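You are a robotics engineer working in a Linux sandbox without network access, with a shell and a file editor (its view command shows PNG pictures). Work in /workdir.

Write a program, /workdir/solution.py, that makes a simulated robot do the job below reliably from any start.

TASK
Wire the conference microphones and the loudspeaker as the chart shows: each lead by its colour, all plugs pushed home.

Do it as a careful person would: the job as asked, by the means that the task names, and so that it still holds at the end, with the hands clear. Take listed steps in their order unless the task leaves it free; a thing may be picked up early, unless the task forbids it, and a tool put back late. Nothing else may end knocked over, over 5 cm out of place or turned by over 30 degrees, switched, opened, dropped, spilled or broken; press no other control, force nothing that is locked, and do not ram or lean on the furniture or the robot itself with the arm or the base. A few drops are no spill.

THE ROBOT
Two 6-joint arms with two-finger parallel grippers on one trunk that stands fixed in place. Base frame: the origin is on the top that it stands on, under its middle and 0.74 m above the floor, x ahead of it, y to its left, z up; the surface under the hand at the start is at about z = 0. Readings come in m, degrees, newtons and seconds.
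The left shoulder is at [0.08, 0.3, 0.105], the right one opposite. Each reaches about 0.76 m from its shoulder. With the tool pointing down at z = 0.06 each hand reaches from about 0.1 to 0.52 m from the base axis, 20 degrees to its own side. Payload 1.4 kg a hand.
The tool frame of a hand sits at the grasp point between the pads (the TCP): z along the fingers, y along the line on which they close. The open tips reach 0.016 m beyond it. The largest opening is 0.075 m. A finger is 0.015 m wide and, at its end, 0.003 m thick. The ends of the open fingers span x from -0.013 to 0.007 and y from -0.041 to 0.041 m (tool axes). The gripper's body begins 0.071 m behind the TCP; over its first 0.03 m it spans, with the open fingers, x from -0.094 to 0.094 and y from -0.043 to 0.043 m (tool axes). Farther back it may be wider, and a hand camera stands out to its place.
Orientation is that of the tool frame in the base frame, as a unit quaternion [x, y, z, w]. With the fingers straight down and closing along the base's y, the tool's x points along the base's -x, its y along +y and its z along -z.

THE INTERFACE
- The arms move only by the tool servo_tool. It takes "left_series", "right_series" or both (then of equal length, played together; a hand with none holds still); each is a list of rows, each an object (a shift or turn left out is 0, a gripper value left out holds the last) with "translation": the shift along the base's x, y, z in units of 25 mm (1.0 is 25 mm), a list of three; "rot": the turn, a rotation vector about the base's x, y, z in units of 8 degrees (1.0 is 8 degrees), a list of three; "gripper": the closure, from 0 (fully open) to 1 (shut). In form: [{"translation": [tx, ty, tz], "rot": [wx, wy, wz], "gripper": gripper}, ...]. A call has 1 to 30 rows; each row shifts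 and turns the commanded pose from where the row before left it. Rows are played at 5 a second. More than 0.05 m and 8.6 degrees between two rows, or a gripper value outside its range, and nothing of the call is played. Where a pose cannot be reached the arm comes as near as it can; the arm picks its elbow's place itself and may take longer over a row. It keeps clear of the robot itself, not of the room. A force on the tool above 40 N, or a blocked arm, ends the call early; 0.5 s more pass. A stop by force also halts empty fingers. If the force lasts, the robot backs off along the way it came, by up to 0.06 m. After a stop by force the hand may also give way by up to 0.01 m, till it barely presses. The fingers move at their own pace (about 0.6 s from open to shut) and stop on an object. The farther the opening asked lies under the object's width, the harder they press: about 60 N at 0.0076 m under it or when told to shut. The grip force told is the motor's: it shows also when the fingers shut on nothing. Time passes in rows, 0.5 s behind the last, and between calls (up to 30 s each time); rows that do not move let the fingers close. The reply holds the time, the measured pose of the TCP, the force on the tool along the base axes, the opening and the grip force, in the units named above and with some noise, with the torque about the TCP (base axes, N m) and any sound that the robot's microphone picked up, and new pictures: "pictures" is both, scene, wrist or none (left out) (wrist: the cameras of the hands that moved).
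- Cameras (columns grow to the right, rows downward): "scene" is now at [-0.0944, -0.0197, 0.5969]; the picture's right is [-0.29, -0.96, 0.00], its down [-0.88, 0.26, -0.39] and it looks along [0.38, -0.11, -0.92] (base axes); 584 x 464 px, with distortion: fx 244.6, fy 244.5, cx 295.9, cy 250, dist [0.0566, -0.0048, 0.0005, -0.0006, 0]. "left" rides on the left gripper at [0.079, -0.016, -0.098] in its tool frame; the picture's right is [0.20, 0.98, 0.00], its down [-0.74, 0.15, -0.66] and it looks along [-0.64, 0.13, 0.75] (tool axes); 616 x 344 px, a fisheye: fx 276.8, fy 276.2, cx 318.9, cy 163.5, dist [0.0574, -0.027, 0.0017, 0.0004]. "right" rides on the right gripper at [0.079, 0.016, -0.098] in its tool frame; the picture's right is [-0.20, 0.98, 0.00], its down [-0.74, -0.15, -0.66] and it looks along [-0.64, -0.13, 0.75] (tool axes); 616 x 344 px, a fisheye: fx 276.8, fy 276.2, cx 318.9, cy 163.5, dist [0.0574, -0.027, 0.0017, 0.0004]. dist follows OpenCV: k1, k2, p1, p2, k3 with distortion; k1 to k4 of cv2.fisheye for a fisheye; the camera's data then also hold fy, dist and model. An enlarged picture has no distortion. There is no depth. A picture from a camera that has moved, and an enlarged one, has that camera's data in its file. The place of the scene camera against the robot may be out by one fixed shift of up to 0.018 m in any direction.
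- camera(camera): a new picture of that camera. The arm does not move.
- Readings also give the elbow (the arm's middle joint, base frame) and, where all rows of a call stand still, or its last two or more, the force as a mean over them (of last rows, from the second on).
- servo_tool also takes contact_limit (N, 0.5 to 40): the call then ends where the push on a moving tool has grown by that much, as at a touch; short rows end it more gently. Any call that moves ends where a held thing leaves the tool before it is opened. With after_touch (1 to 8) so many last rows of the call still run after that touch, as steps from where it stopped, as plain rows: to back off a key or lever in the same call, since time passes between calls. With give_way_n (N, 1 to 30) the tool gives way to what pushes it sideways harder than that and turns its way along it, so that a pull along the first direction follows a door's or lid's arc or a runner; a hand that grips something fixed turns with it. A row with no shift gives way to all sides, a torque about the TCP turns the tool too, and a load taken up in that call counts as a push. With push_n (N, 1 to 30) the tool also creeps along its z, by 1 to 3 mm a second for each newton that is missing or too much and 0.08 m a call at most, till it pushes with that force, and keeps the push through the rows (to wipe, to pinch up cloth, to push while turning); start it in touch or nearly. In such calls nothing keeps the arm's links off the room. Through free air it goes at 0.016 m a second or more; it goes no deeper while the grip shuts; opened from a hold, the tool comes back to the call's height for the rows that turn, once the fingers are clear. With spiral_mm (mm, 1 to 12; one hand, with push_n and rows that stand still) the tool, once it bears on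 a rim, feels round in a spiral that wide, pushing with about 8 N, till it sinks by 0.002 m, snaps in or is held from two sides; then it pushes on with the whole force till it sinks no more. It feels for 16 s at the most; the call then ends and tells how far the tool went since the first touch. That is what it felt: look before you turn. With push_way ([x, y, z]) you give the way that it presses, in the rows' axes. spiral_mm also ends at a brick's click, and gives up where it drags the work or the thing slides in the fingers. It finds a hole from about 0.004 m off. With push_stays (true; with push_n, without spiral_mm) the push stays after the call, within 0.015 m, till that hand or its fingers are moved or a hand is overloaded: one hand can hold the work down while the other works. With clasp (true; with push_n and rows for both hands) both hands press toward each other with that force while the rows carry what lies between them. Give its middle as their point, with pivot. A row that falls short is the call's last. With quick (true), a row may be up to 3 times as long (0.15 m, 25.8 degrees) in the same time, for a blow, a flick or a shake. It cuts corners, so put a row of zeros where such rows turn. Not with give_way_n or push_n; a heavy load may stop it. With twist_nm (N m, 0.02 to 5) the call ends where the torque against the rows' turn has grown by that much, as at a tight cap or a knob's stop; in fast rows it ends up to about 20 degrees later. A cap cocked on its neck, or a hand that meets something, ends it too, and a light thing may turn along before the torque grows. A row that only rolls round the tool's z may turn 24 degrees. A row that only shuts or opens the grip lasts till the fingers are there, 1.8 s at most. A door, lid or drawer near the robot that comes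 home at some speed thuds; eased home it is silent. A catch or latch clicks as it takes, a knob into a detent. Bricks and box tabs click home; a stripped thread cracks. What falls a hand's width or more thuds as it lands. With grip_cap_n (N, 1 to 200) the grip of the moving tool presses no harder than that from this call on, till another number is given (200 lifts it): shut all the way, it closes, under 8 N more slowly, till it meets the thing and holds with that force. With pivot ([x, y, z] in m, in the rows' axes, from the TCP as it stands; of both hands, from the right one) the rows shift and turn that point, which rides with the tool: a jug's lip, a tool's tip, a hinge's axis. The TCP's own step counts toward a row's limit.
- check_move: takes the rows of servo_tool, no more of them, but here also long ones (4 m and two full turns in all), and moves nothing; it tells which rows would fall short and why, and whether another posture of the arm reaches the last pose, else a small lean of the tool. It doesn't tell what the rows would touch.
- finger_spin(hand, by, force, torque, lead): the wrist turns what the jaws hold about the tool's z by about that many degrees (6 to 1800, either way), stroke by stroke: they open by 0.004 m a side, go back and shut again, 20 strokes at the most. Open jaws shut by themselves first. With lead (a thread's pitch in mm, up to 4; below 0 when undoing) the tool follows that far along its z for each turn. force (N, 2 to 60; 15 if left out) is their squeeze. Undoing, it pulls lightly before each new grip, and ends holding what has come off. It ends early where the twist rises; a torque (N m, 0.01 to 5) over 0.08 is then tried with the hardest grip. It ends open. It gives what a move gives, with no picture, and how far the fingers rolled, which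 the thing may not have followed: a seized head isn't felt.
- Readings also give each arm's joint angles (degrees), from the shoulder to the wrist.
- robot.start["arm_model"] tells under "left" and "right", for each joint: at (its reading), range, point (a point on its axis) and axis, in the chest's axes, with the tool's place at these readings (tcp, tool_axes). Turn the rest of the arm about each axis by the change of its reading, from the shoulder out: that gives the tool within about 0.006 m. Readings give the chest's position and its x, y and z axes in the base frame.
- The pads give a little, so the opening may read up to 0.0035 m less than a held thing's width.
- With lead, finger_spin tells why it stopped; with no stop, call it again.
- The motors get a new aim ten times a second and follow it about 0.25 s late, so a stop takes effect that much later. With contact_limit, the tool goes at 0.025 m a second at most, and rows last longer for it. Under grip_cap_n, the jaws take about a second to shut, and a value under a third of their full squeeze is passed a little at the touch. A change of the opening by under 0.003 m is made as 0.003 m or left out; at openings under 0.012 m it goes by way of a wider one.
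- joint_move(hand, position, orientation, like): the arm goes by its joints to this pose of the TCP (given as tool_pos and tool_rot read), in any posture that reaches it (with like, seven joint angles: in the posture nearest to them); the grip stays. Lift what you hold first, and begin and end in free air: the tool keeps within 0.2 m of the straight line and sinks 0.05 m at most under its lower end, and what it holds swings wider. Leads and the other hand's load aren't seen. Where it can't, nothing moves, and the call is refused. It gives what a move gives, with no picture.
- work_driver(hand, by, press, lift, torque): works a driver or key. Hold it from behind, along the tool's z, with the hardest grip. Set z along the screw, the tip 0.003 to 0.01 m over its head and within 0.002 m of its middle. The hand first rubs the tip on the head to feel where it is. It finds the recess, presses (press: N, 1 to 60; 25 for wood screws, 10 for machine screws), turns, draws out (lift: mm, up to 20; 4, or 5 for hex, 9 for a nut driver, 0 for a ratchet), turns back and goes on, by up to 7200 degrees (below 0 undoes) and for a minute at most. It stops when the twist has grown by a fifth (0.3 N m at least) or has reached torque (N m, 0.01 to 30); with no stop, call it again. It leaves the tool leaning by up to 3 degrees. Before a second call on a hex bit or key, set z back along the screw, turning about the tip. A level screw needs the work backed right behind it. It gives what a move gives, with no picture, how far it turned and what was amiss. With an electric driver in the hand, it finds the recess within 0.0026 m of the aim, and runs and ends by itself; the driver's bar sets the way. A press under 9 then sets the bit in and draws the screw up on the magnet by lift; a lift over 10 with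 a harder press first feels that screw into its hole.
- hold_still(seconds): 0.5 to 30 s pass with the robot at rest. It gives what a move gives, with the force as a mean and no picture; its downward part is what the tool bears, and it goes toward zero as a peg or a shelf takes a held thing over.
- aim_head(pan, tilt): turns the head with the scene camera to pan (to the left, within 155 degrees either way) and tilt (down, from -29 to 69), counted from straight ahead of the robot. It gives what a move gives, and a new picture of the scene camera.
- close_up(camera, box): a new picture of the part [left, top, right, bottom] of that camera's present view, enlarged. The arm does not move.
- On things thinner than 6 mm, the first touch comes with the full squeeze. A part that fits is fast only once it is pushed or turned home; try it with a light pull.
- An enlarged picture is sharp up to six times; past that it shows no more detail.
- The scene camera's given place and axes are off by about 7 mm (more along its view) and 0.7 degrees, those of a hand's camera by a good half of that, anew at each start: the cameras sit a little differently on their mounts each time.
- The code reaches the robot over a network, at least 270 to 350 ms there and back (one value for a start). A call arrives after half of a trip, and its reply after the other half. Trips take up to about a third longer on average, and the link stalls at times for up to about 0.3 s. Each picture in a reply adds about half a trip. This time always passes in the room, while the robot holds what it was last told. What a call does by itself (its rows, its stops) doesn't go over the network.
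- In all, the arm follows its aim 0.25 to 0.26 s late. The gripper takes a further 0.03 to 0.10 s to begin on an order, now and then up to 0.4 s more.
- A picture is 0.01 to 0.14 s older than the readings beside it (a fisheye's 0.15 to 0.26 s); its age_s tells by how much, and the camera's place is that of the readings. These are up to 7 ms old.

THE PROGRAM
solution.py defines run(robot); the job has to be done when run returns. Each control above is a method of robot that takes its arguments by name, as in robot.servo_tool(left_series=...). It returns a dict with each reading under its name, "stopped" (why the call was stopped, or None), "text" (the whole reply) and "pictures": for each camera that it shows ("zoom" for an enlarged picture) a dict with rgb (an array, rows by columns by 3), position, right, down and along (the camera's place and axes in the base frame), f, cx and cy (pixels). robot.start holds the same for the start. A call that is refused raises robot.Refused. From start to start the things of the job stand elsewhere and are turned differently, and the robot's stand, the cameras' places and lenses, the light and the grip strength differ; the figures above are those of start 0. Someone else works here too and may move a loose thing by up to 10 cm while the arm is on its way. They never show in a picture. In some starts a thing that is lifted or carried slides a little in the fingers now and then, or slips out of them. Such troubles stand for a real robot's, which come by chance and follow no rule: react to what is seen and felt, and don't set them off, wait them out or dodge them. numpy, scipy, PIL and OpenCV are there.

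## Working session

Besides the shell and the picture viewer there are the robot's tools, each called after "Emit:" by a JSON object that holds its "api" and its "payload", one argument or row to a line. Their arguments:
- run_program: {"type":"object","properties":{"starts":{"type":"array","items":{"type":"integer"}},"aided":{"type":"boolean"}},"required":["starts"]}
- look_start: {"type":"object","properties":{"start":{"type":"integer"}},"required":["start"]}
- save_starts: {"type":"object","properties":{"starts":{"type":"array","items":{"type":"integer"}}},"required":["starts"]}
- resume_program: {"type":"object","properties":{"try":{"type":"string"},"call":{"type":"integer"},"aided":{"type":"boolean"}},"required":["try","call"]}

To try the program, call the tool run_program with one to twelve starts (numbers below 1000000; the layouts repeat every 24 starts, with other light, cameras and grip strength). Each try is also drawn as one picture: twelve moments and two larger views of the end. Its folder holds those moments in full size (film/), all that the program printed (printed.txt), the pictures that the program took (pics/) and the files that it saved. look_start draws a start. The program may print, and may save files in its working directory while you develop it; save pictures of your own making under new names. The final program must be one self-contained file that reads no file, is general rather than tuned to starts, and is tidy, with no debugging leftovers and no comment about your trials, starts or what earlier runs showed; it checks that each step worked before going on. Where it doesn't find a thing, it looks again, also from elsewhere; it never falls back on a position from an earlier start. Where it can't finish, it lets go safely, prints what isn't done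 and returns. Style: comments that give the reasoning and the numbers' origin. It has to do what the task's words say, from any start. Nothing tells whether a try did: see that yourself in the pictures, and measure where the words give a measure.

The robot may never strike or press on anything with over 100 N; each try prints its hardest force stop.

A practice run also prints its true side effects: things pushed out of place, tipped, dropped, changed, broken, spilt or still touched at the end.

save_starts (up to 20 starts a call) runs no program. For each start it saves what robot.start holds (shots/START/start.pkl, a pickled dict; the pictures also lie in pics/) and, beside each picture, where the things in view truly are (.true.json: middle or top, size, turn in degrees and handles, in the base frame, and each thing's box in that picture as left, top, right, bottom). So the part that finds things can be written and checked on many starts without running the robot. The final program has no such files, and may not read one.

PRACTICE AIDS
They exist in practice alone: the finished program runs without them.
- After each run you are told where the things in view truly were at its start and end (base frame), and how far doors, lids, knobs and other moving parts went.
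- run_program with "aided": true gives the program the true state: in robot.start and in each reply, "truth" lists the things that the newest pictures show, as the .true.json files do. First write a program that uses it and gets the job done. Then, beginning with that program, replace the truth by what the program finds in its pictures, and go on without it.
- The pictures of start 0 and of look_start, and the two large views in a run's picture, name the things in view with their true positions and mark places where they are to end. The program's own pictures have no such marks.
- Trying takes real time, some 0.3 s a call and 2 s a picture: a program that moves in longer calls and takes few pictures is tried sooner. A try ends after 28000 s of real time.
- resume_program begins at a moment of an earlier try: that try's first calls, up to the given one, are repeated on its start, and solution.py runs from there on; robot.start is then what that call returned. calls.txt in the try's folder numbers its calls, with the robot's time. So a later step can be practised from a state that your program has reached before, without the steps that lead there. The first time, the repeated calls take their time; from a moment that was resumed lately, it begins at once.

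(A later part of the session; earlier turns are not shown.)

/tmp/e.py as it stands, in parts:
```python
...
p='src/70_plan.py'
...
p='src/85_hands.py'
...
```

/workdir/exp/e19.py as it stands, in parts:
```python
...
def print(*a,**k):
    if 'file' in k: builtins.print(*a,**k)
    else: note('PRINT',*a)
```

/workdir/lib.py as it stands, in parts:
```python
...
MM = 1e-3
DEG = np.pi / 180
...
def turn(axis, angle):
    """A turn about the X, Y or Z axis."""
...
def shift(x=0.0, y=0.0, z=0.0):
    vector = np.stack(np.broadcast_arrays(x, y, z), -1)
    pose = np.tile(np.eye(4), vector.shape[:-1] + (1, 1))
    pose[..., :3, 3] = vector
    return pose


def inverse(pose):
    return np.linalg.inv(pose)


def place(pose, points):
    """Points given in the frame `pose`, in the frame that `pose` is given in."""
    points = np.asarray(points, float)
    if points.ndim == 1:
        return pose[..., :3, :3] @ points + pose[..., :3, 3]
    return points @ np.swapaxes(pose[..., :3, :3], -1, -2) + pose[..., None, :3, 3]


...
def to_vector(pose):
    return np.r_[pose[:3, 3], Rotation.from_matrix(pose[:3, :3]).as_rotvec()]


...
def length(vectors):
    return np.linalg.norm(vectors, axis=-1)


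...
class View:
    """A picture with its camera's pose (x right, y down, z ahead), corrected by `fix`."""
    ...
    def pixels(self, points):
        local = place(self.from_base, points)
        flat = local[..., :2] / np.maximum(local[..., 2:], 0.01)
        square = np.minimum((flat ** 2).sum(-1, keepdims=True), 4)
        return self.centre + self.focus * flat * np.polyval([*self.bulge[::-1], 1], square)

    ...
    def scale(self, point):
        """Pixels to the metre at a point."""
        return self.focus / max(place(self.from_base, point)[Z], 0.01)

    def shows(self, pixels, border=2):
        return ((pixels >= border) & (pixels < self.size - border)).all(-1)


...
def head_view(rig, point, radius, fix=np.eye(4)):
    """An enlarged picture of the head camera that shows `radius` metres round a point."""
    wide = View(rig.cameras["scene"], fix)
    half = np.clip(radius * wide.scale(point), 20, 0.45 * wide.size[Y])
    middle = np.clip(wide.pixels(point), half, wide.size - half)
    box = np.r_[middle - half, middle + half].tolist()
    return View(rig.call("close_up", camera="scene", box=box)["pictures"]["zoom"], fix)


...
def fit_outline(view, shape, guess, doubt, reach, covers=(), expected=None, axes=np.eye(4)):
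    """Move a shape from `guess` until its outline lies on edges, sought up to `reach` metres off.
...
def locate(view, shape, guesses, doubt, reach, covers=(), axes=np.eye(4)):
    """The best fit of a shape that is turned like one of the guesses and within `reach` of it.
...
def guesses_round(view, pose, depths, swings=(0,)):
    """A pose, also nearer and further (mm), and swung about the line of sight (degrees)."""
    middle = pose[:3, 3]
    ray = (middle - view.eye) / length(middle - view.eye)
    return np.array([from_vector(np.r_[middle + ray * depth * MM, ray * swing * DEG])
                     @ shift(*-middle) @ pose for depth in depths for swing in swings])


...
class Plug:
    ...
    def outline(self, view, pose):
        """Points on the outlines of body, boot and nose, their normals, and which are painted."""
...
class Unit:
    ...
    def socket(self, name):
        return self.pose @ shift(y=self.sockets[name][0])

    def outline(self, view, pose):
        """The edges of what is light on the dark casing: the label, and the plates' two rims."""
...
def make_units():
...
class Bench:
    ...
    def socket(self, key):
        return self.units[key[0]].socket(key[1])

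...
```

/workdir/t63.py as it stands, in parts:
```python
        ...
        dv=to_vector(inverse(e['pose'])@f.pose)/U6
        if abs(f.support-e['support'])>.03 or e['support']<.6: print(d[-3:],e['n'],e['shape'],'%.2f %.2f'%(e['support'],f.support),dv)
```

```bash
cd /workdir && cat > t90.py <<'E'
import json,sys
from lib import *
def load(s,n):
    d=json.load(open(f'runs/050_start{s}/pics/{n:03d}_zoom.json'));d['rgb']=cv2.imread(f'runs/050_start{s}/pics/{n:03d}_zoom.png')[:,:,::-1].copy();return View(d)
if __name__=='__main__':
    tiles=[]
    P=np.array([0.43,-0.01,0.055]);C=np.array([0.455,-0.046,0.04])
    for grp in (range(208,213),range(328,333),range(448,453),range(583,588)):
        vs=[load(964,n) for n in grp]
        v=min(vs,key=lambda v:length(v.pixels(C)-v.size/2))
        c=v.pixels(np.array([0.43,-0.03,0.06]));h=0.075*v.scale(P);k=600/(2*h);off=c-h
        tiles.append(cv2.warpAffine(v.rgb,np.array([[k,0,-off[0]*k],[0,k,-off[1]*k]]),(600,600),flags=cv2.INTER_CUBIC))
    hs=[cv2.resize(load(964,n).rgb,(600,600)) for n in (151,198)]
    im=np.vstack([np.hstack(tiles[:2]+hs[:1]),np.hstack(tiles[2:]+hs[1:])])
    cv2.imwrite('v/a.png',np.clip(im*1.6,0,255)[:,:,::-1].astype(np.uint8))
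    print(v.size)
E
python t90.py; awk '$2>1250 && $2<1800' runs/050_start980/calls.txt | awk '{printf "%s:%s:%s ", $1,$2,substr($4,1,2)} END{print ""}'
```

```text
[584 462]
488:1257.2:se 489:1260.5:se 490:1260.8:cl 491:1266.3:se 492:1266.7:cl 493:1268.8:se 494:1269.1:cl 495:1272.4:se 496:1272.7:cl 497:1275.6:se 498:1276.0:cl 499:1278.7:se 500:1280.1:se 501:1282.7:se 502:1288.9:se 503:1289.2:cl 504:1296.5:se 505:1303.3:se 506:1305.2:se 507:1310.2:se 508:1313.0:ho 509:1319.9:se 510:1322.9:se 511:1323.2:cl 512:1341.8:se 513:1342.1:cl 514:1346.6:se 515:1347.0:cl 516:1349.5:se 517:1349.9:cl 518:1352.0:se 519:1352.4:cl 520:1354.4:se 521:1355.8:se 522:1358.5:se 523:1364.7:se 524:1365.0:cl 525:1374.0:se 526:1377.4:se 527:1384.3:se 528:1386.0:se 529:1388.8:ho 530:1395.6:se 531:1398.7:se 532:1399.0:cl 533:1414.8:se 534:1415.1:cl 535:1422.3:se 536:1422.6:cl 537:1424.7:se 538:1425.0:cl 539:1427.5:se 540:1427.8:cl 541:1429.9:se 542:1430.2:cl 543:1432.3:se 544:1434.0:se 545:1434.3:cl 546:1436.4:se 547:1438.0:se 548:1438.4:cl 549:1440.3:se 550:1442.8:se 551:1448.6:se 552:1450.5:se 553:1450.8:cl 554:1459.5:se 555:1459.8:cl 556:1468.4:se 557:1468.8:cl 558:1485.0:se 559:1487.2:se 560:1489.4:se 561:1490.9:se 562:1493.5:se 563:1500.4:se 564:1501.4:se 565:1506.1:se 566:1508.7:se 567:1510.5:se 568:1513.2:se 569:1520.1:se 570:1520.4:cl 571:1521.0:cl 572:1521.9:cl 573:1523.0:cl 574:1524.0:cl 575:1524.9:cl 576:1545.2:se 577:1545.5:cl 578:1552.0:se 579:1552.3:cl 580:1560.1:se 581:1560.4:cl 582:1563.1:se 583:1563.4:cl 584:1566.3:se 585:1566.6:cl 586:1569.3:se 587:1569.6:cl 588:1572.2:se 589:1574.6:se 590:1583.2:se 591:1589.5:se 592:1589.8:cl 593:1594.8:se 594:1595.2:cl 595:1600.6:se 596:1600.9:cl 597:1605.8:se 598:1606.1:cl 599:1610.8:se 600:1616.2:se 601:1616.6:cl 602:1622.6:se 603:1630.1:se 604:1630.4:cl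 605:1635.3:se 606:1635.6:cl 607:1641.3:se 608:1641.8:cl 609:1647.1:se 610:1647.4:cl 611:1652.2:se 612:1652.5:cl 613:1657.0:se 614:1664.1:se 615:1664.5:cl 616:1671.0:se 617:1681.4:se 618:1683.6:se 619:1683.9:cl 620:1688.6:se 621:1689.0:cl 622:1694.2:se 623:1694.5:cl 624:1700.0:se 625:1700.3:cl 626:1704.9:se 627:1712.5:se 628:1714.7:se 629:1721.3:se 630:1724.3:se 631:1725.8:se 632:1728.4:se 633:1732.5:se 634:1732.9:cl 635:1733.5:cl 636:1734.5:cl 637:1735.5:cl 638:1736.6:cl 639:1737.5:cl 640:1756.6:se 641:1756.9:cl 642:1763.5:se 643:1763.8:cl 644:1766.5:se 645:1766.8:cl 646:1770.0:se 647:1770.4:cl 648:1773.3:se 649:1773.7:cl 650:1777.0:se 651:1778.7:se 652:1779.0:cl 653:1782.0:se 654:1784.4:se 655:1794.0:se 
```

View /workdir/v/a.png

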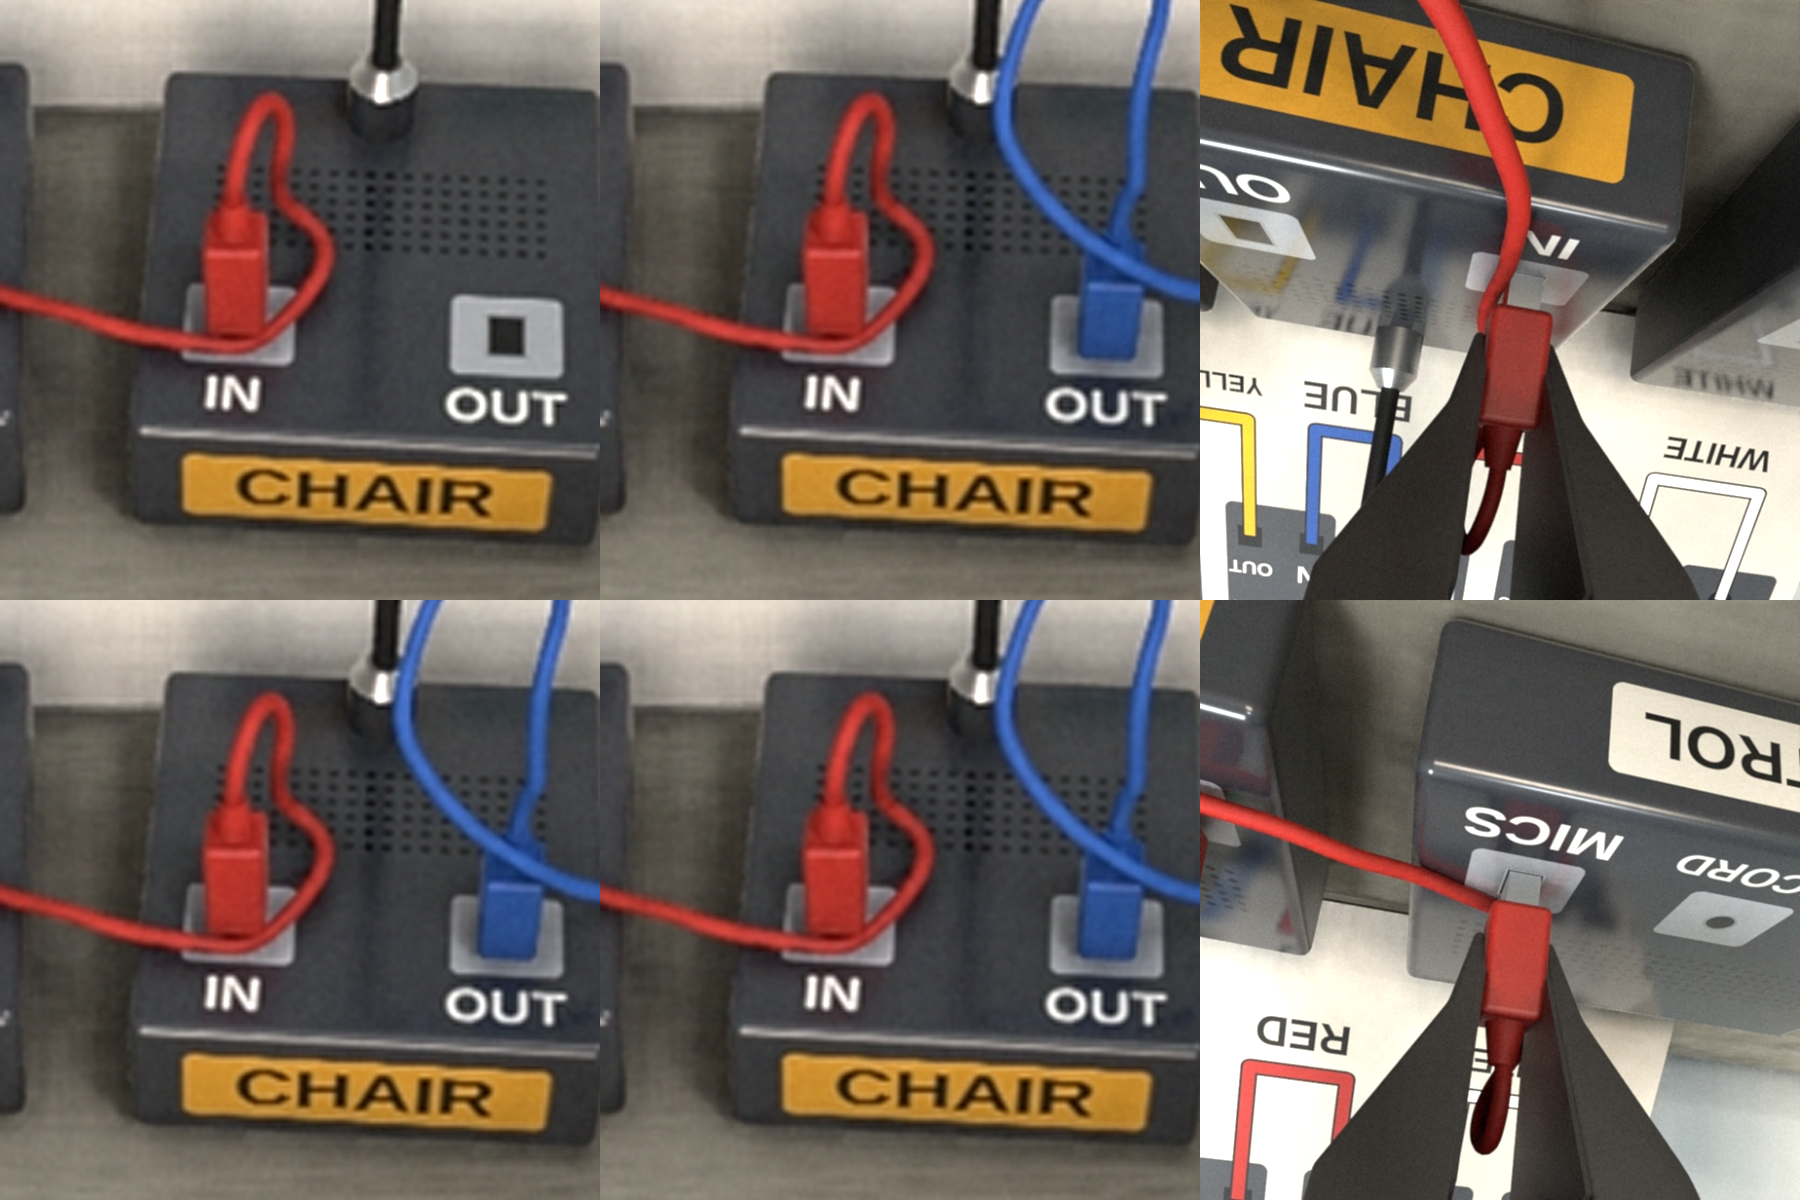

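```bash
cd /workdir && cat > t91.py <<'E'
import glob,sys
from t90 import *
def index(s):
    calls=[l.split() for l in open(f'runs/050_start{s}/calls.txt')]
    cu=[int(c[0]) for c in calls if c[3]=='close_up']
    pics=sorted(int(p.split('/')[-1].split('_')[0]) for p in glob.glob(f'runs/050_start{s}/pics/*_zoom.png'))
    return calls,dict(zip(cu,pics)),len(cu),len(pics)
if __name__=='__main__':
    tiles=[]
    for a in sys.argv[1:]:
        s,c=map(int,a.split(':'));calls,m,n1,n2=index(s)
        im=cv2.resize(load(s,m[c]).rgb,(440,440));im=np.clip(im*1.4,0,255).astype(np.uint8);cv2.putText(im,a,(4,20),0,.7,(0,255,0),2);tiles.append(im)
    print(n1,n2)
    while len(tiles)%4: tiles.append(tiles[0]*0)
    cv2.imwrite('v/a.png',np.vstack([np.hstack(tiles[i:i+4]) for i in range(0,len(tiles),4)])[:,:,::-1])
E
python t91.py 980:553 980:555 980:557 980:573 980:615 980:635 980:639 980:601; awk '$2>1000' runs/050_start983/calls.txt | awk '{printf "%s:%d%s ", $1,$2,substr($4,1,1)} END{print ""}'; sed -n 1,72p src/50_units.py; grep -n -A14 "^def guesses_round" src/*.py; grep -n -A32 "^def locate" src/40_fit.py
```

```text
484 484
389:1004s 390:1007s 391:1007c 392:1010s 393:1010c 394:1013s 395:1013c 396:1017s 397:1017c 398:1024s 399:1025c 400:1028s 401:1030s 402:1032s 403:1034s 404:1037s 405:1040s 406:1043s 407:1054s 408:1056s 409:1062s 410:1063c 411:1066s 412:1066c 413:1069s 414:1069c 415:1071s 416:1072s 417:1075s 418:1082s 419:1084s 420:1090s 421:1091c 422:1099s 423:1102s 424:1102c 425:1105s 426:1106c 427:1113s 428:1113c 429:1117s 430:1119s 431:1121s 432:1122s 433:1126s 434:1128s 435:1131s 436:1131c 437:1132c 438:1133c 439:1134c 440:1136c 441:1137c 442:1162s 443:1163c 444:1169s 445:1169c 446:1172s 447:1172c 448:1174s 449:1176s 450:1185s 451:1191s 452:1191c 453:1196s 454:1196c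 455:1200s 456:1200c 457:1204s 458:1204c 459:1208s 460:1208c 461:1212s 462:1213s 463:1216s 464:1226s 465:1228s 466:1234s 467:1235c 468:1238s 469:1238c 470:1240s 471:1241c 472:1243s 473:1245s 474:1245c 475:1248s 476:1248c 477:1251s 478:1252c 479:1255s 480:1257s 481:1259s 482:1264s 483:1265c 484:1273s 485:1280s 486:1282s 487:1287s 488:1290h 489:1297s 490:1300s 491:1301c 492:1319s 493:1320c 494:1326s 495:1326c 496:1329s 497:1329c 498:1333s 499:1333c 500:1335s 501:1336c 502:1338s 503:1339s 504:1340c 505:1342s 506:1344s 507:1350s 508:1352s 509:1352c 510:1361s 511:1363s 512:1364c 513:1374s 514:1378s 515:1381s 516:1383s 517:1385s 518:1392s 519:1393s 520:1396s 521:1398s 522:1406s 523:1408s 524:1408c 525:1409c 526:1410c 527:1411c 528:1412c 529:1413c 530:1436s 531:1437c 532:1444s 533:1444c 534:1452s 535:1453c 536:1462s 537:1462c 538:1465s 539:1466c 540:1470s 541:1471c 542:1474s 543:1476s 544:1483s 545:1489s 546:1489c 547:1496s 548:1496c 549:1501s 550:1502c 551:1507s 552:1507c 553:1511s 554:1511c 555:1515s 556:1515c 557:1518s 558:1519s 559:1522s 560:1531s 561:1533s 562:1536s 563:1536c 564:1542s 565:1542c 566:1547s 567:1547c 568:1550s 569:1550c 570:1553s 571:1554c 572:1557s 573:1558s 574:1561s 575:1565s 576:1566c 577:1583s 578:1590s 579:1592s 580:1597s 581:1600h 582:1607s 583:1610s 584:1610c 585:1617c 586:1627s 587:1631s 588:1638s 589:1642s 590:1645h 591:1652s 592:1655s 593:1655c 594:1682s 595:1683c 596:1689s 597:1690c 598:1694s 599:1695c 600:1697s 601:1698c 602:1700s 603:1700c 604:1702s 605:1704s 606:1708s 607:1710s 608:1711c 609:1719s 610:1722s 611:1722c 612:1725s 613:1726c 614:1729s 615:1730c 616:1737s 617:1737c 618:1744s 619:1745c 620:1749s 621:1750s 622:1751s 623:1752s 624:1753s 625:1754s 626:1755s 627:1756s 628:1757s 629:1758s 630:1760s 631:1761s 632:1762s 633:1763s 634:1764s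 635:1765s 636:1766s 637:1767s 638:1768s 639:1769s 640:1771s 641:1772s 642:1773s 643:1774s 644:1775s 645:1776s 646:1780s 647:1781s 648:1783s 649:1784s 650:1788s 651:1790s 652:1794s 653:1802s 654:1810s 655:1810c 656:1813s 657:1814c 658:1817s 659:1817c 660:1819s 661:1819c 662:1823s 663:1825s 664:1825c 665:1827s 666:1829s 667:1831s 668:1838s 669:1845s 670:1846s 671:1847c 672:1853s 673:1856s 674:1856c 675:1859s 676:1859c 677:1862s 678:1863c 679:1865s 680:1866c 681:1868s 682:1869c 683:1872s 684:1872c 685:1879s 686:1880c 687:1884s 688:1886s 689:1887s 690:1889s 691:1892s 692:1895s 693:1899s 694:1901s 695:1901c 696:1902c 697:1903c 698:1904c 699:1905c 700:1910s 701:1910c 702:1914s 703:1914c 704:1917s 705:1918c 706:1920s 707:1922s 708:1922c 709:1925s 710:1925c 711:1928s 712:1928c 713:1931s 714:1933s 715:1934c 716:1941s 717:1944s 718:1945c 719:1948c 720:1949c 721:1950c 722:1951c 723:1956s 724:1956c 725:1959s 726:1960c 727:1963s 728:1963c 729:1966s 730:1966c 731:1969s 732:1970c 733:1973s 734:1973c 735:1980s 736:1984s 737:1987s 738:1988c 739:1989c 740:1990c 741:1991c 742:1992c 743:1997s 744:1997c 745:2000s 746:2001c 747:2004s 748:2004c 749:2007s 750:2008c 751:2011s 752:2013s 753:2013c 754:2016s 755:2016c 756:2022c 757:2027s 758:2029s 759:2031s 760:2033s 761:2035s 762:2037s 763:2038s 764:2043s 765:2046s 766:2047c 767:2050c 768:2051c 769:2052c 770:2053c 
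# ------------------------------------------------------------------------------------------------
# The units.  A unit's frame sits on its top, in the middle of its row of sockets: x toward its
# back, y to the left.  The sizes were measured in enlarged pictures.
# ------------------------------------------------------------------------------------------------

UNIT_HEIGHT, UNIT_FRONT, UNIT_BACK = 42 * MM, -36.4 * MM, 93.6 * MM


def rounded_loop(depth, width, rounding):
    """A level rectangle with round corners; sizes in mm, points in metres."""
    angles = np.add.outer(np.arange(4) * 90, np.linspace(0.01, 89.99, 5)).ravel() * DEG
    circle = np.column_stack([np.cos(angles), np.sin(angles), 0 * angles])
    return (np.sign(circle) * (np.array([depth, width, 0]) / 2 - rounding) + rounding * circle) * MM


PLATE = rounded_loop(26, 28, 3)  # the light grey plate round each socket
FLAT_HOLE, ROUND_HOLE = rounded_loop(12.5, 8.8, 0.1), rounded_loop(7.2, 7.2, 3.59)
LABEL = place(shift(UNIT_FRONT, 0, -21.1 * MM) @ turn(Y, 90 * DEG), rounded_loop(24, 92, 2.5))


@dataclass
class Unit:
    name: str
    width: float
    sockets: dict  # name -> (y, whether it is round), from left to right
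    pose: np.ndarray = None
    is_round = False

    def socket(self, name):
        return self.pose @ shift(y=self.sockets[name][0])

    def outline(self, view, pose):
        """The edges of what is light on the dark casing: the label, and the plates' two rims."""
        loops = [(LABEL, 1, 2 * MM)]
        for y, is_round in self.sockets.values():
            hole = ROUND_HOLE if is_round else FLAT_HOLE
            loops += [(PLATE + [0, y, 0], 1, 0.8 * MM), (hole + [0, y, 0], -1, 0.8 * MM)]
        pieces = []
        for loop, outward, spacing in loops:
            points, normals = along_loop(view, pose, loop, spacing)
            pieces.append((points, outward * normals, np.full(len(points), True)))
        return tuple(np.concatenate(piece) for piece in zip(*pieces))

    @staticmethod
    def contrast(inside, outside):
        darker = ramp(np.log((inside.max(-1) + 3) / (outside.max(-1) + 3)), 0.05, 0.4)
        return darker * tint(outside, "white")


def make_units():
    in_and_out = {"IN": (34 * MM, False), "OUT": (-34 * MM, False)}
    units = [Unit("SPEAKER", 0.11, {"IN": (0.0, True)}),
             Unit("CONTROL", 0.17, {"SPEAKER": (56 * MM, True), "RECORD": (0.0, True),
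                                    "MICS": (-56 * MM, False)})]
    units += [Unit(name, 0.12, in_and_out) for name in ("CHAIR", "GUEST", "CLERK")]
    return {unit.name: unit for unit in units}


def label_names(rgb, grey):
    """The units that a label's colour may stand for; `grey` is something grey in the same light.

    The limits are half of what the orange, the green and the purple label measure.
    """
    r, g, b = np.log((rgb + 3) / (grey + 3))
    greenness = g - (r + b) / 2
    if r - b > 0.6:
        return ["CHAIR"]
    if abs(greenness) > 0.1:
        return ["GUEST" if greenness > 0 else "CLERK"]
    return ["SPEAKER", "CONTROL"]


src/40_fit.py:152:def guesses_round(view, pose, depths, swings=(0,)):
src/40_fit.py-153-    """A pose, also nearer and further (mm), and swung about the line of sight (degrees)."""
src/40_fit.py-154-    middle = pose[:3, 3]
src/40_fit.py-155-    ray = (middle - view.eye) / length(middle - view.eye)
src/40_fit.py-156-    return np.array([from_vector(np.r_[middle + ray * depth * MM, ray * swing * DEG])
src/40_fit.py-157-                     @ shift(*-middle) @ pose for depth in depths for swing in swings])
src/40_fit.py-158-
src/40_fit.py-159-
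src/40_fit.py-160-# ------------------------------------------------------------------------------------------------
src/40_fit.py-161-# The plugs.  A plug's frame sits in the middle of its body: x toward the nose, y across its wide
src/40_fit.py-162-# face.  The sizes (mm) were measured in enlarged pictures and with the gripper.
src/40_fit.py-163-# ------------------------------------------------------------------------------------------------
src/40_fit.py-164-
src/40_fit.py-165-def block(back, front, width, height, rounding=0.0):
src/40_fit.py-166-    """The corners of a box with rounded edges, in metres."""
122:def locate(view, shape, guesses, doubt, reach, covers=(), axes=np.eye(4)):
123-    """The best fit of a shape that is turned like one of the guesses and within `reach` of it.
124-
125-    Each guess's outline is slid over the picture; the few places where the colours on its two
126-    sides suit best are then fitted.
127-    """
128-    step = 1.5 * MM
129-    scale = view.scale(guesses[0][:3, 3])
130-    soft = cv2.GaussianBlur(view.rgb, (0, 0), 0.3 * step * scale)
131-    steps = np.arange(-round(reach / step), round(reach / step) + 1) * step
132-    slides = grid(steps, steps, 0)
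133-    starts = []
134-    for guess in guesses:
135-        points, normals, painted = shape.outline(view, guess)
136-        if painted.sum() < 20:
137-            continue
138-        points, normals = points[painted][::2], normals[painted][::2]
139-        pixels = view.pixels(place(guess, points)) + scale * slides[..., None, :2]
140-        inside, outside = (sample(soft, pixels + way * step * scale * normals) for way in (-1, 1))
141-        merit = (shape.contrast(inside, outside) * view.shows(pixels)).mean(-1)
142-        peaks = (merit == ndimage.maximum_filter(merit, 5)) & (merit > 0.1)
143-        starts += [(value, guess, slide) for value, slide in zip(merit[peaks], slides[peaks])]
144-    tries = 5 + len(guesses) // 20
145-    fits = [fit_outline(view, shape, shift(*view.pose[:3, :3] @ slide) @ guess, doubt, 2 * step,
146-                        covers, guess, axes)
147-            for _, guess, slide in sorted(starts, key=lambda start: -start[0])[:tries]]
148-    fits.append(fit_outline(view, shape, guesses[0], doubt, 2 * step, covers, axes=axes))
149-    return max(fits, key=lambda fit: fit.merit(guesses[0]))
150-
151-
152-def guesses_round(view, pose, depths, swings=(0,)):
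153-    """A pose, also nearer and further (mm), and swung about the line of sight (degrees)."""
154-    middle = pose[:3, 3]
```

View /workdir/v/a.png

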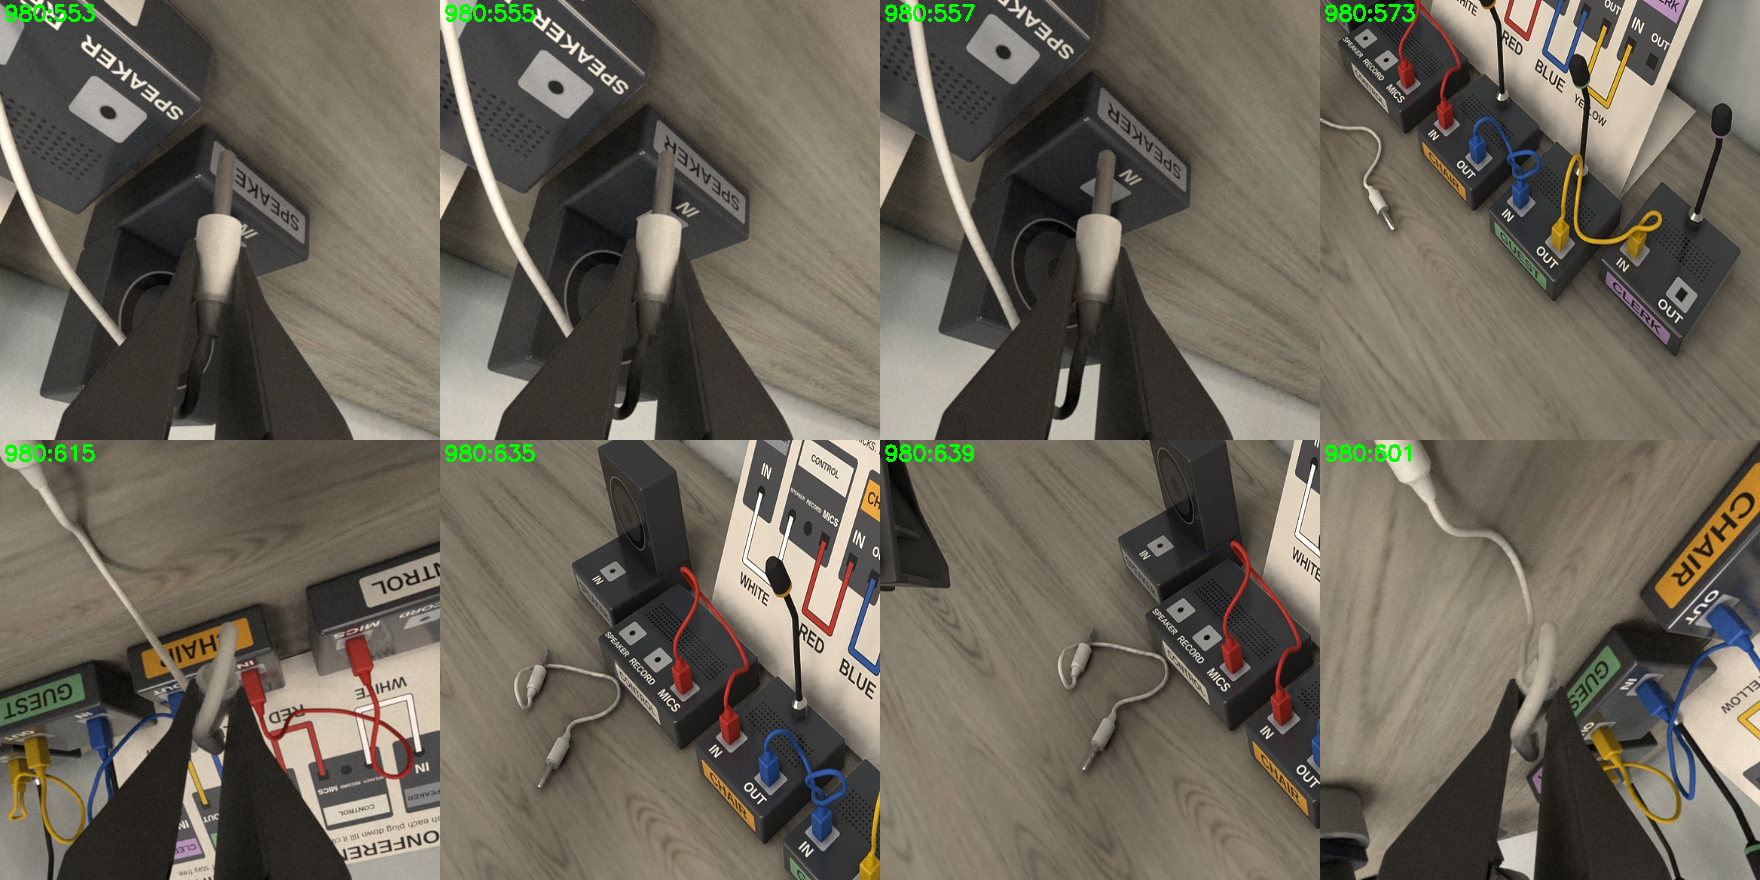

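```bash
cd /workdir; python t91.py 983:509 983:512 983:608 983:611 983:613 983:615 983:617 983:619 983:671 983:674 983:715 983:718 983:734 983:753 983:755 983:756; grep -n -A42 "^def plan_plugging" src/70_plan.py; grep -n -A22 "^def plan_seat" src/70_plan.py; sed -n 60,120p src/40_fit.py
```

```text
281 281
203:def plan_plugging(bench, hand, plug, key):
204-    """The cost and the best grasp for plugging into a socket.
205-
206-    The more the hand leans, the further it is from the goosenecks and the loudspeaker's tower, but
207-    the flatter is its camera's view of the socket.  A grasp may come out 3 degrees steeper.
208-    """
209-    pitches = np.arange(30, 55, 3)
210-    grasps = plugging_grasp(pitches * DEG)
211-    costs = plugging_costs(bench, hand, plug, key, grasps)[1].min(0) + (pitches - 30) / 5
212-    costs = (costs[1:] + costs[:-1]) / 2
213-    return costs.min(), grasps[1 + costs.argmin()]
214-
215-
216-def plan_waiting(bench, helper, held, key, work):
217-    """The tool pose in which the helper holds a lead's other plug while the worker is at `work`.
218-
219-    That is well within the cable's reach, its tail toward the socket, and over the bare table.
220-    """
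221-    worker, tail = OTHER[helper], place(bench.socket(key) @ SEATED, TAIL)
222-    crowded = bench.beside(*(arm_balls(worker, joints_for(worker, tool), NEAR_OPENING)
223-                             for tool in work @ shift(z=np.linspace(0, -RETREAT, 3))))
224-
225-    def tools_for(samples):
226-        x, y, z, yaw, pitch, roll = samples.T
227-        yaw = yaw + np.arctan2(y - ARM_BASE[helper][Y], x - ARM_BASE[helper][X])
228-        return shift(x, y, z) @ turn(Z, yaw) @ turn(Y, np.pi - pitch) @ turn(Z, roll)
229-
230-    def rough_costs(samples):
231-        tools = tools_for(samples)
232-        poses = tools @ held
233-        way = place(poses, TAIL) - tail
234-        return (posture_cost(helper, tools) + np.abs(poses[:, Z, 3] - 0.09) / 0.04
235-                + np.interp(length(way), [0.12, 0.15, 0.2], [0, 1, 8], right=np.inf)
236-                - 1.5 * (poses[:, :3, X] * way).sum(1) / length(way)
237-                + 3 * ramp(way @ bench.row[:3, X], -0.08, -0.03)
238-                + 3 * ramp(line_clearance(work, tail, tail + way), 0.03, 0))
239-
240-    def fine_costs(samples):
241-        return stand_cost(crowded, helper, tools_for(samples), 0.01)
242-
243-    cost, best = improve(rough_costs, fine_costs, bench.whim,
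244-                         np.r_[tail[:2] - 0.1 * bench.row[:2, X], 0.12, 0, 45 * DEG, 0],
245-                         np.r_[0.12, 0.15, 0.04, 25 * DEG, 25 * DEG, 60 * DEG])
194:def plan_seat(bench, hand, plug, key, held):
195-    """The pose in a socket's frame in which a hand can put the plug that it holds."""
196-    seats, costs = plugging_costs(bench, hand, plug, key, inverse(held))
197-    # With the plug further from the fingers' line, the camera would not see into the socket.
198-    if costs.min() == np.inf or not 0.3 < held[X, X] < 0.88 or held[Z, X] < 0:
199-        raise Setback(f"the {hand} hand cannot plug in with this grip")
200-    return seats[costs.argmin()]
201-
202-
203-def plan_plugging(bench, hand, plug, key):
204-    """The cost and the best grasp for plugging into a socket.
205-
206-    The more the hand leans, the further it is from the goosenecks and the loudspeaker's tower, but
207-    the flatter is its camera's view of the socket.  A grasp may come out 3 degrees steeper.
208-    """
209-    pitches = np.arange(30, 55, 3)
210-    grasps = plugging_grasp(pitches * DEG)
211-    costs = plugging_costs(bench, hand, plug, key, grasps)[1].min(0) + (pitches - 30) / 5
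212-    costs = (costs[1:] + costs[:-1]) / 2
213-    return costs.min(), grasps[1 + costs.argmin()]
214-
215-
216-def plan_waiting(bench, helper, held, key, work):
    colours = np.mean([sample(view.rgb, across + k * along) for k in (-1.5, 0, 1.5)], 0)
    # The root gives edges in the shade their due; on that scale, grain has slopes under 1.5.
    slope = ndimage.gaussian_filter1d(20 * np.sqrt(colours + 5), 1.0, axis=1, order=1)
    if shape.is_round:  # its shading is a long slope, not an edge
        slope -= ndimage.median_filter(slope, (1, 2 * side + 3, 1))
    slope = length(slope)
    colours = ndimage.gaussian_filter1d(colours, 0.8, axis=1)
    suits = shape.contrast(colours[:, :-2 * side], colours[:, 2 * side:])
    worth = np.where(painted[:, None], 0.3 + 0.7 * suits, 1)
    steps, slope = steps[side:-side], slope[:, side:-side]
    peaks = slope >= ndimage.maximum_filter1d(slope, 3, axis=1)
    merit = peaks * np.sqrt(slope) * worth * (1 - 0.4 * (steps / reach) ** 2)
    best, each = merit[:, 1:-1].argmax(1) + 1, np.arange(len(pixels))
    before, at, after = (slope[each, best + k] for k in (-1, 0, 1))
    fraction = np.clip((after - before) / np.maximum(4 * at - 2 * before - 2 * after, 0.1), -1, 1)
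    return (pixels + (steps[best] + fraction)[:, None] * normals,
            (worth * peaks)[each, best] * ramp(at, 1.5, 4))


def fit_outline(view, shape, guess, doubt, reach, covers=(), expected=None, axes=np.eye(4)):
    """Move a shape from `guess` until its outline lies on edges, sought up to `reach` metres off.

    `doubt` says how far (three shifts in mm and three turns in degrees, along `axes`) the pose may
    be from what is `expected`; it settles what the picture leaves open.  `covers` are solids that
    may hide parts of the outline.
    """
    expected = guess if expected is None else expected
    leeway = np.kron(np.eye(2), axes[:3, :3].T @ expected[:3, :3])
    leeway /= (np.array(doubt) * np.repeat([MM, DEG], 3))[:, None]
    prior = leeway.T @ leeway
    vector = to_vector(inverse(expected) @ guess)
    scale = view.scale(guess[:3, 3])
    close = max(1.0, 0.15 * MM * scale)  # in pixels: how well the shapes are known
    side = max(3, int(MM * scale))  # clear of an edge's blur and of its rounded rim
    for span in np.geomspace(max(reach * scale, 3 * close), 3 * close, 6):
        pose = expected @ from_vector(vector)
        points, normals, painted = shape.outline(view, pose)
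        pixels = view.pixels(place(pose, points))
        seen = view.shows(pixels) & ~hidden(view, place(pose, points), covers)
        if np.sum(seen & painted) < 20:
            return Fit(guess, 0.0)
        points, normals, painted = points[seen], normals[seen], painted[seen]
        edges, worth = find_edges(view, shape, pixels[seen], normals, painted, int(span), side)
        worth[~painted] *= worth[painted].mean()  # metal alone does not tell whose plug it is

        def misses(trial):
            pixels = view.pixels(place(expected @ from_vector(trial), points))
            return ((pixels - edges) * normals).sum(1)

        for _ in range(3):  # Gauss-Newton, with stray edges weighed down
            miss = misses(vector)
            slopes = np.column_stack([misses(vector + step) - miss for step in 1e-5 * np.eye(6)])
            slopes /= 1e-5
            scatter = span / 3
            weights = worth / (scatter ** 2 + miss ** 2) * (np.abs(miss) < span)
            vector = vector - np.linalg.solve((slopes.T * weights) @ slopes + prior,
                                              (slopes.T * weights) @ miss + prior @ vector)
    on_edge = worth / (1 + (misses(vector) / (1.5 * close)) ** 2)
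    support = np.average(on_edge, weights=1 + painted) * ramp(seen.mean(), 0, 0.5)
    return Fit(expected @ from_vector(vector), support)
```

View /workdir/v/a.png

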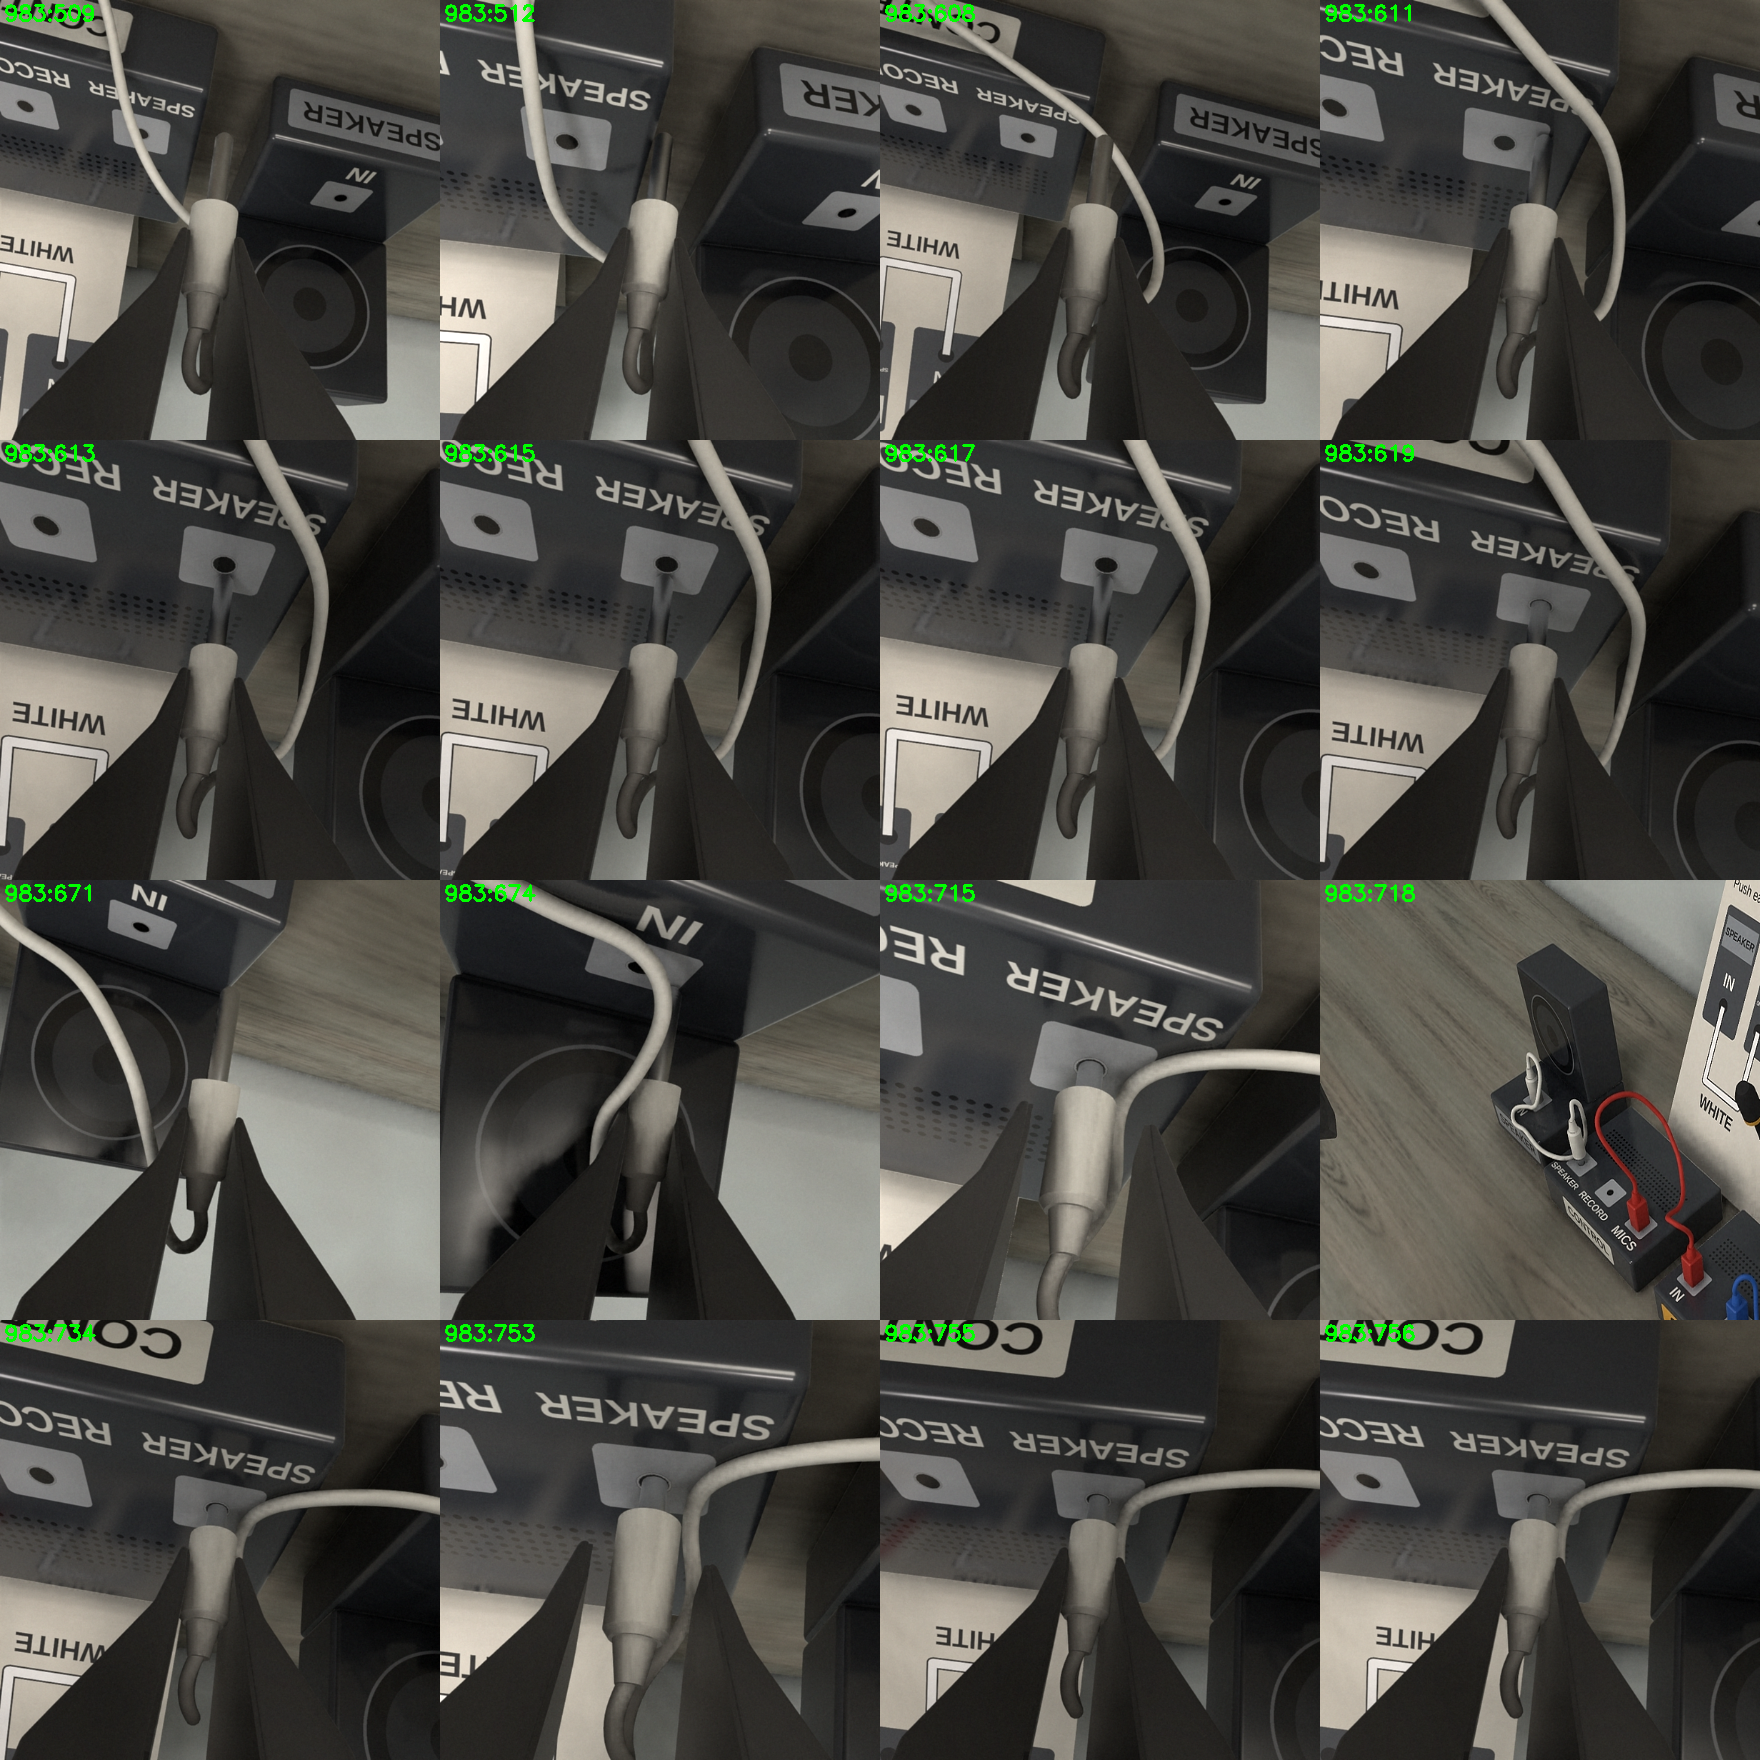

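```bash
cd /workdir && cat > t92.py <<'E'
from t91 import *
np.set_printoptions(precision=2,suppress=True,linewidth=200)
U=make_units()['CONTROL']
true=shift(0.561,0.189,0.042)@turn(Z,-45*DEG)@shift(x=-0.0286)
for s,c,seen in ((980,553,(107,112)),(980,555,(116,87)),(980,557,(122,52)),(983,509,(143,135)),(983,512,(127,142)),(983,608,(147,138)),(983,734,(217,188)),(983,755,(213,180))):
    calls,m,_,_=index(s);v=load(s,m[c]);U.pose=true
    S=U.socket('SPEAKER')[:3,3]
    px=np.array(seen)/440*v.size
    print(s,c,'size',v.size,'f',v.focus,v.centre,'expected',v.pixels(S),'seen',px,'off mm',(px-v.pixels(S))/v.scale(S)*1e3,'middle',v.pixels(true[:3,3]),'at middle scale',(px-v.pixels(S))/v.scale(true[:3,3])*1e3)
    for reach in (0.04,0.06):
        f=locate(v,U,guesses_round(v,true,range(-36,37,12),(0,-5,5)),(20,20,20,4,4,4),reach)
        g=fit_outline(v,U,f.pose,(20,20,20,4,4,4),4*MM)
        P=U.outline(v,g.pose)[0]
        print('    reach',reach,'%.2f %.2f'%(f.support,g.support),'share %.2f'%v.shows(v.pixels(place(g.pose,P))).mean(),to_vector(inverse(true)@g.pose)/np.repeat([MM,DEG],3),v.pixels(place(g.pose,[0,.056,0])))
E
time python t92.py; cat runs/050_start980/pics/000_left.json; grep -n "hand_view" src/*.py; sed -n 165,193p src/70_plan.py
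```

```text
980 553 size [616 616] f 572.1 [307.8 413.3] expected [147.58 143.93] seen [149.8 156.8] off mm [0.71 4.11] middle [-46.62  17.42] at middle scale [0.58 3.39]
    reach 0.04 0.43 0.43 share 0.23 [ 2.48  3.29 -2.56  2.32 -0.57 -1.85] [150.77 156.9 ]
{"position": [0.3203, 0.2772, 0.2234], "right": [-0.2071, 0.9781, -0.0181], "down": [0.7378, 0.1684, 0.6538], "along": [0.6424, 0.1221, -0.7565], "f": 276.8, "cx": 318.9, "cy": 163.5, "fy": 276.2, "dist": [0.0574, -0.027, 0.0017, 0.0004], "model": "fisheye", "age_s": 0.205}src/30_view.py:59:def hand_view(rig, hand, spread, rise=0.0):
src/85_hands.py:49:            backdrop = hand_view(rig, hand, 0.27, 0.07)
src/85_hands.py:53:                view = hand_view(rig, hand, 0.27, 0.07)
src/85_hands.py:123:        view = hand_view(self.rig, hand, 0.3 + 5 * reach, 0.15)
src/85_hands.py:325:                self.check_hold(giver, hand_view(rig, giver, 0.45, 0.15))
src/87_plugging.py:50:        view = hand_view(rig, hand, 0.45, 0.15)
src/90_job.py:108:            hands.check_hold(worker, hand_view(rig, worker, 0.45, 0.15))
    by more than 2.5 mm, the fingertips would shut above a nose's middle.
    """
    table = place(pose, plug.corners)[:, Z].min()
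    holds = hold @ TIPS @ turn(Y, np.array(sorted(range(-20, 21), key=abs)) * DEG) @ inverse(TIPS)
    heights = (place(pose @ holds, HAND_BALLS[:, :3])[..., Z] - HAND_BALLS[:, 3]).min(1)
    tool = pose @ holds[np.minimum(heights - table, 0.014).argmax()]
    lowest = place(tool, np.vstack(fingers(FINGER_CORNERS, opening)))[:, Z].min()
    return inverse(pose) @ shift(z=np.clip(table + 1 * MM - lowest, 0, 2.5 * MM)) @ tool


def cheapest(options):
    return min(options, key=lambda option: option.cost)


# -- plugging in ---------------------------------------------------------------------------------

def plugging_costs(bench, hand, plug, key, grasps):
    """The ways round that a plug may sit in a socket, and their costs (rows) for some grasps."""
    seats = SEATED @ turn(X, plug.alike * DEG)
    local = seats[:, None] @ grasps
    aside = np.abs(np.arctan2(local[..., Y, Z], local[..., X, Z])).ravel()
    tools = bench.socket(key) @ local.reshape(-1, 4, 4)
    above = shift(z=plug.tip - PLUG_FACE + 0.01) @ tools
    costs = (approach_cost(bench, hand, above, 2 * PLUG_RADIUS, True)
             + stand_cost(bench, hand, tools, 2 * PLUG_RADIUS, True)
             + np.where(aside < 55 * DEG, aside / (20 * DEG), np.inf))  # it steers by the label
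    return seats, costs.reshape(len(seats), -1)


Traceback (most recent call last):
  File "/workdir/t92.py", line 11, in <module>
    f=locate(v,U,guesses_round(v,true,range(-36,37,12),(0,-5,5)),(20,20,20,4,4,4),reach)
  File "/workdir/lib.py", line 723, in locate
    inside, outside = (sample(soft, pixels + way * step * scale * normals) for way in (-1, 1))
    ^^^^^^^^^^^^^^^
  File "/workdir/lib.py", line 723, in <genexpr>
    inside, outside = (sample(soft, pixels + way * step * scale * normals) for way in (-1, 1))
                       ~~~~~~^^^^^^^^^^^^^^^^^^^^^^^^^^^^^^^^^^^^^^^^^^^^^
  File "/workdir/lib.py", line 527, in sample
    values = cv2.remap(image, table, None, cv2.INTER_LINEAR, borderMode=cv2.BORDER_REPLICATE)
cv2.error: OpenCV(4.12.0) /io/opencv/modules/imgproc/src/imgwarp.cpp:1713: error: (-215:Assertion failed) dst.cols < SHRT_MAX && dst.rows < SHRT_MAX && src.cols < SHRT_MAX && src.rows < SHRT_MAX in function 'remap'


real	0m5.769s
user	0m6.132s
sys	0m0.256s
```

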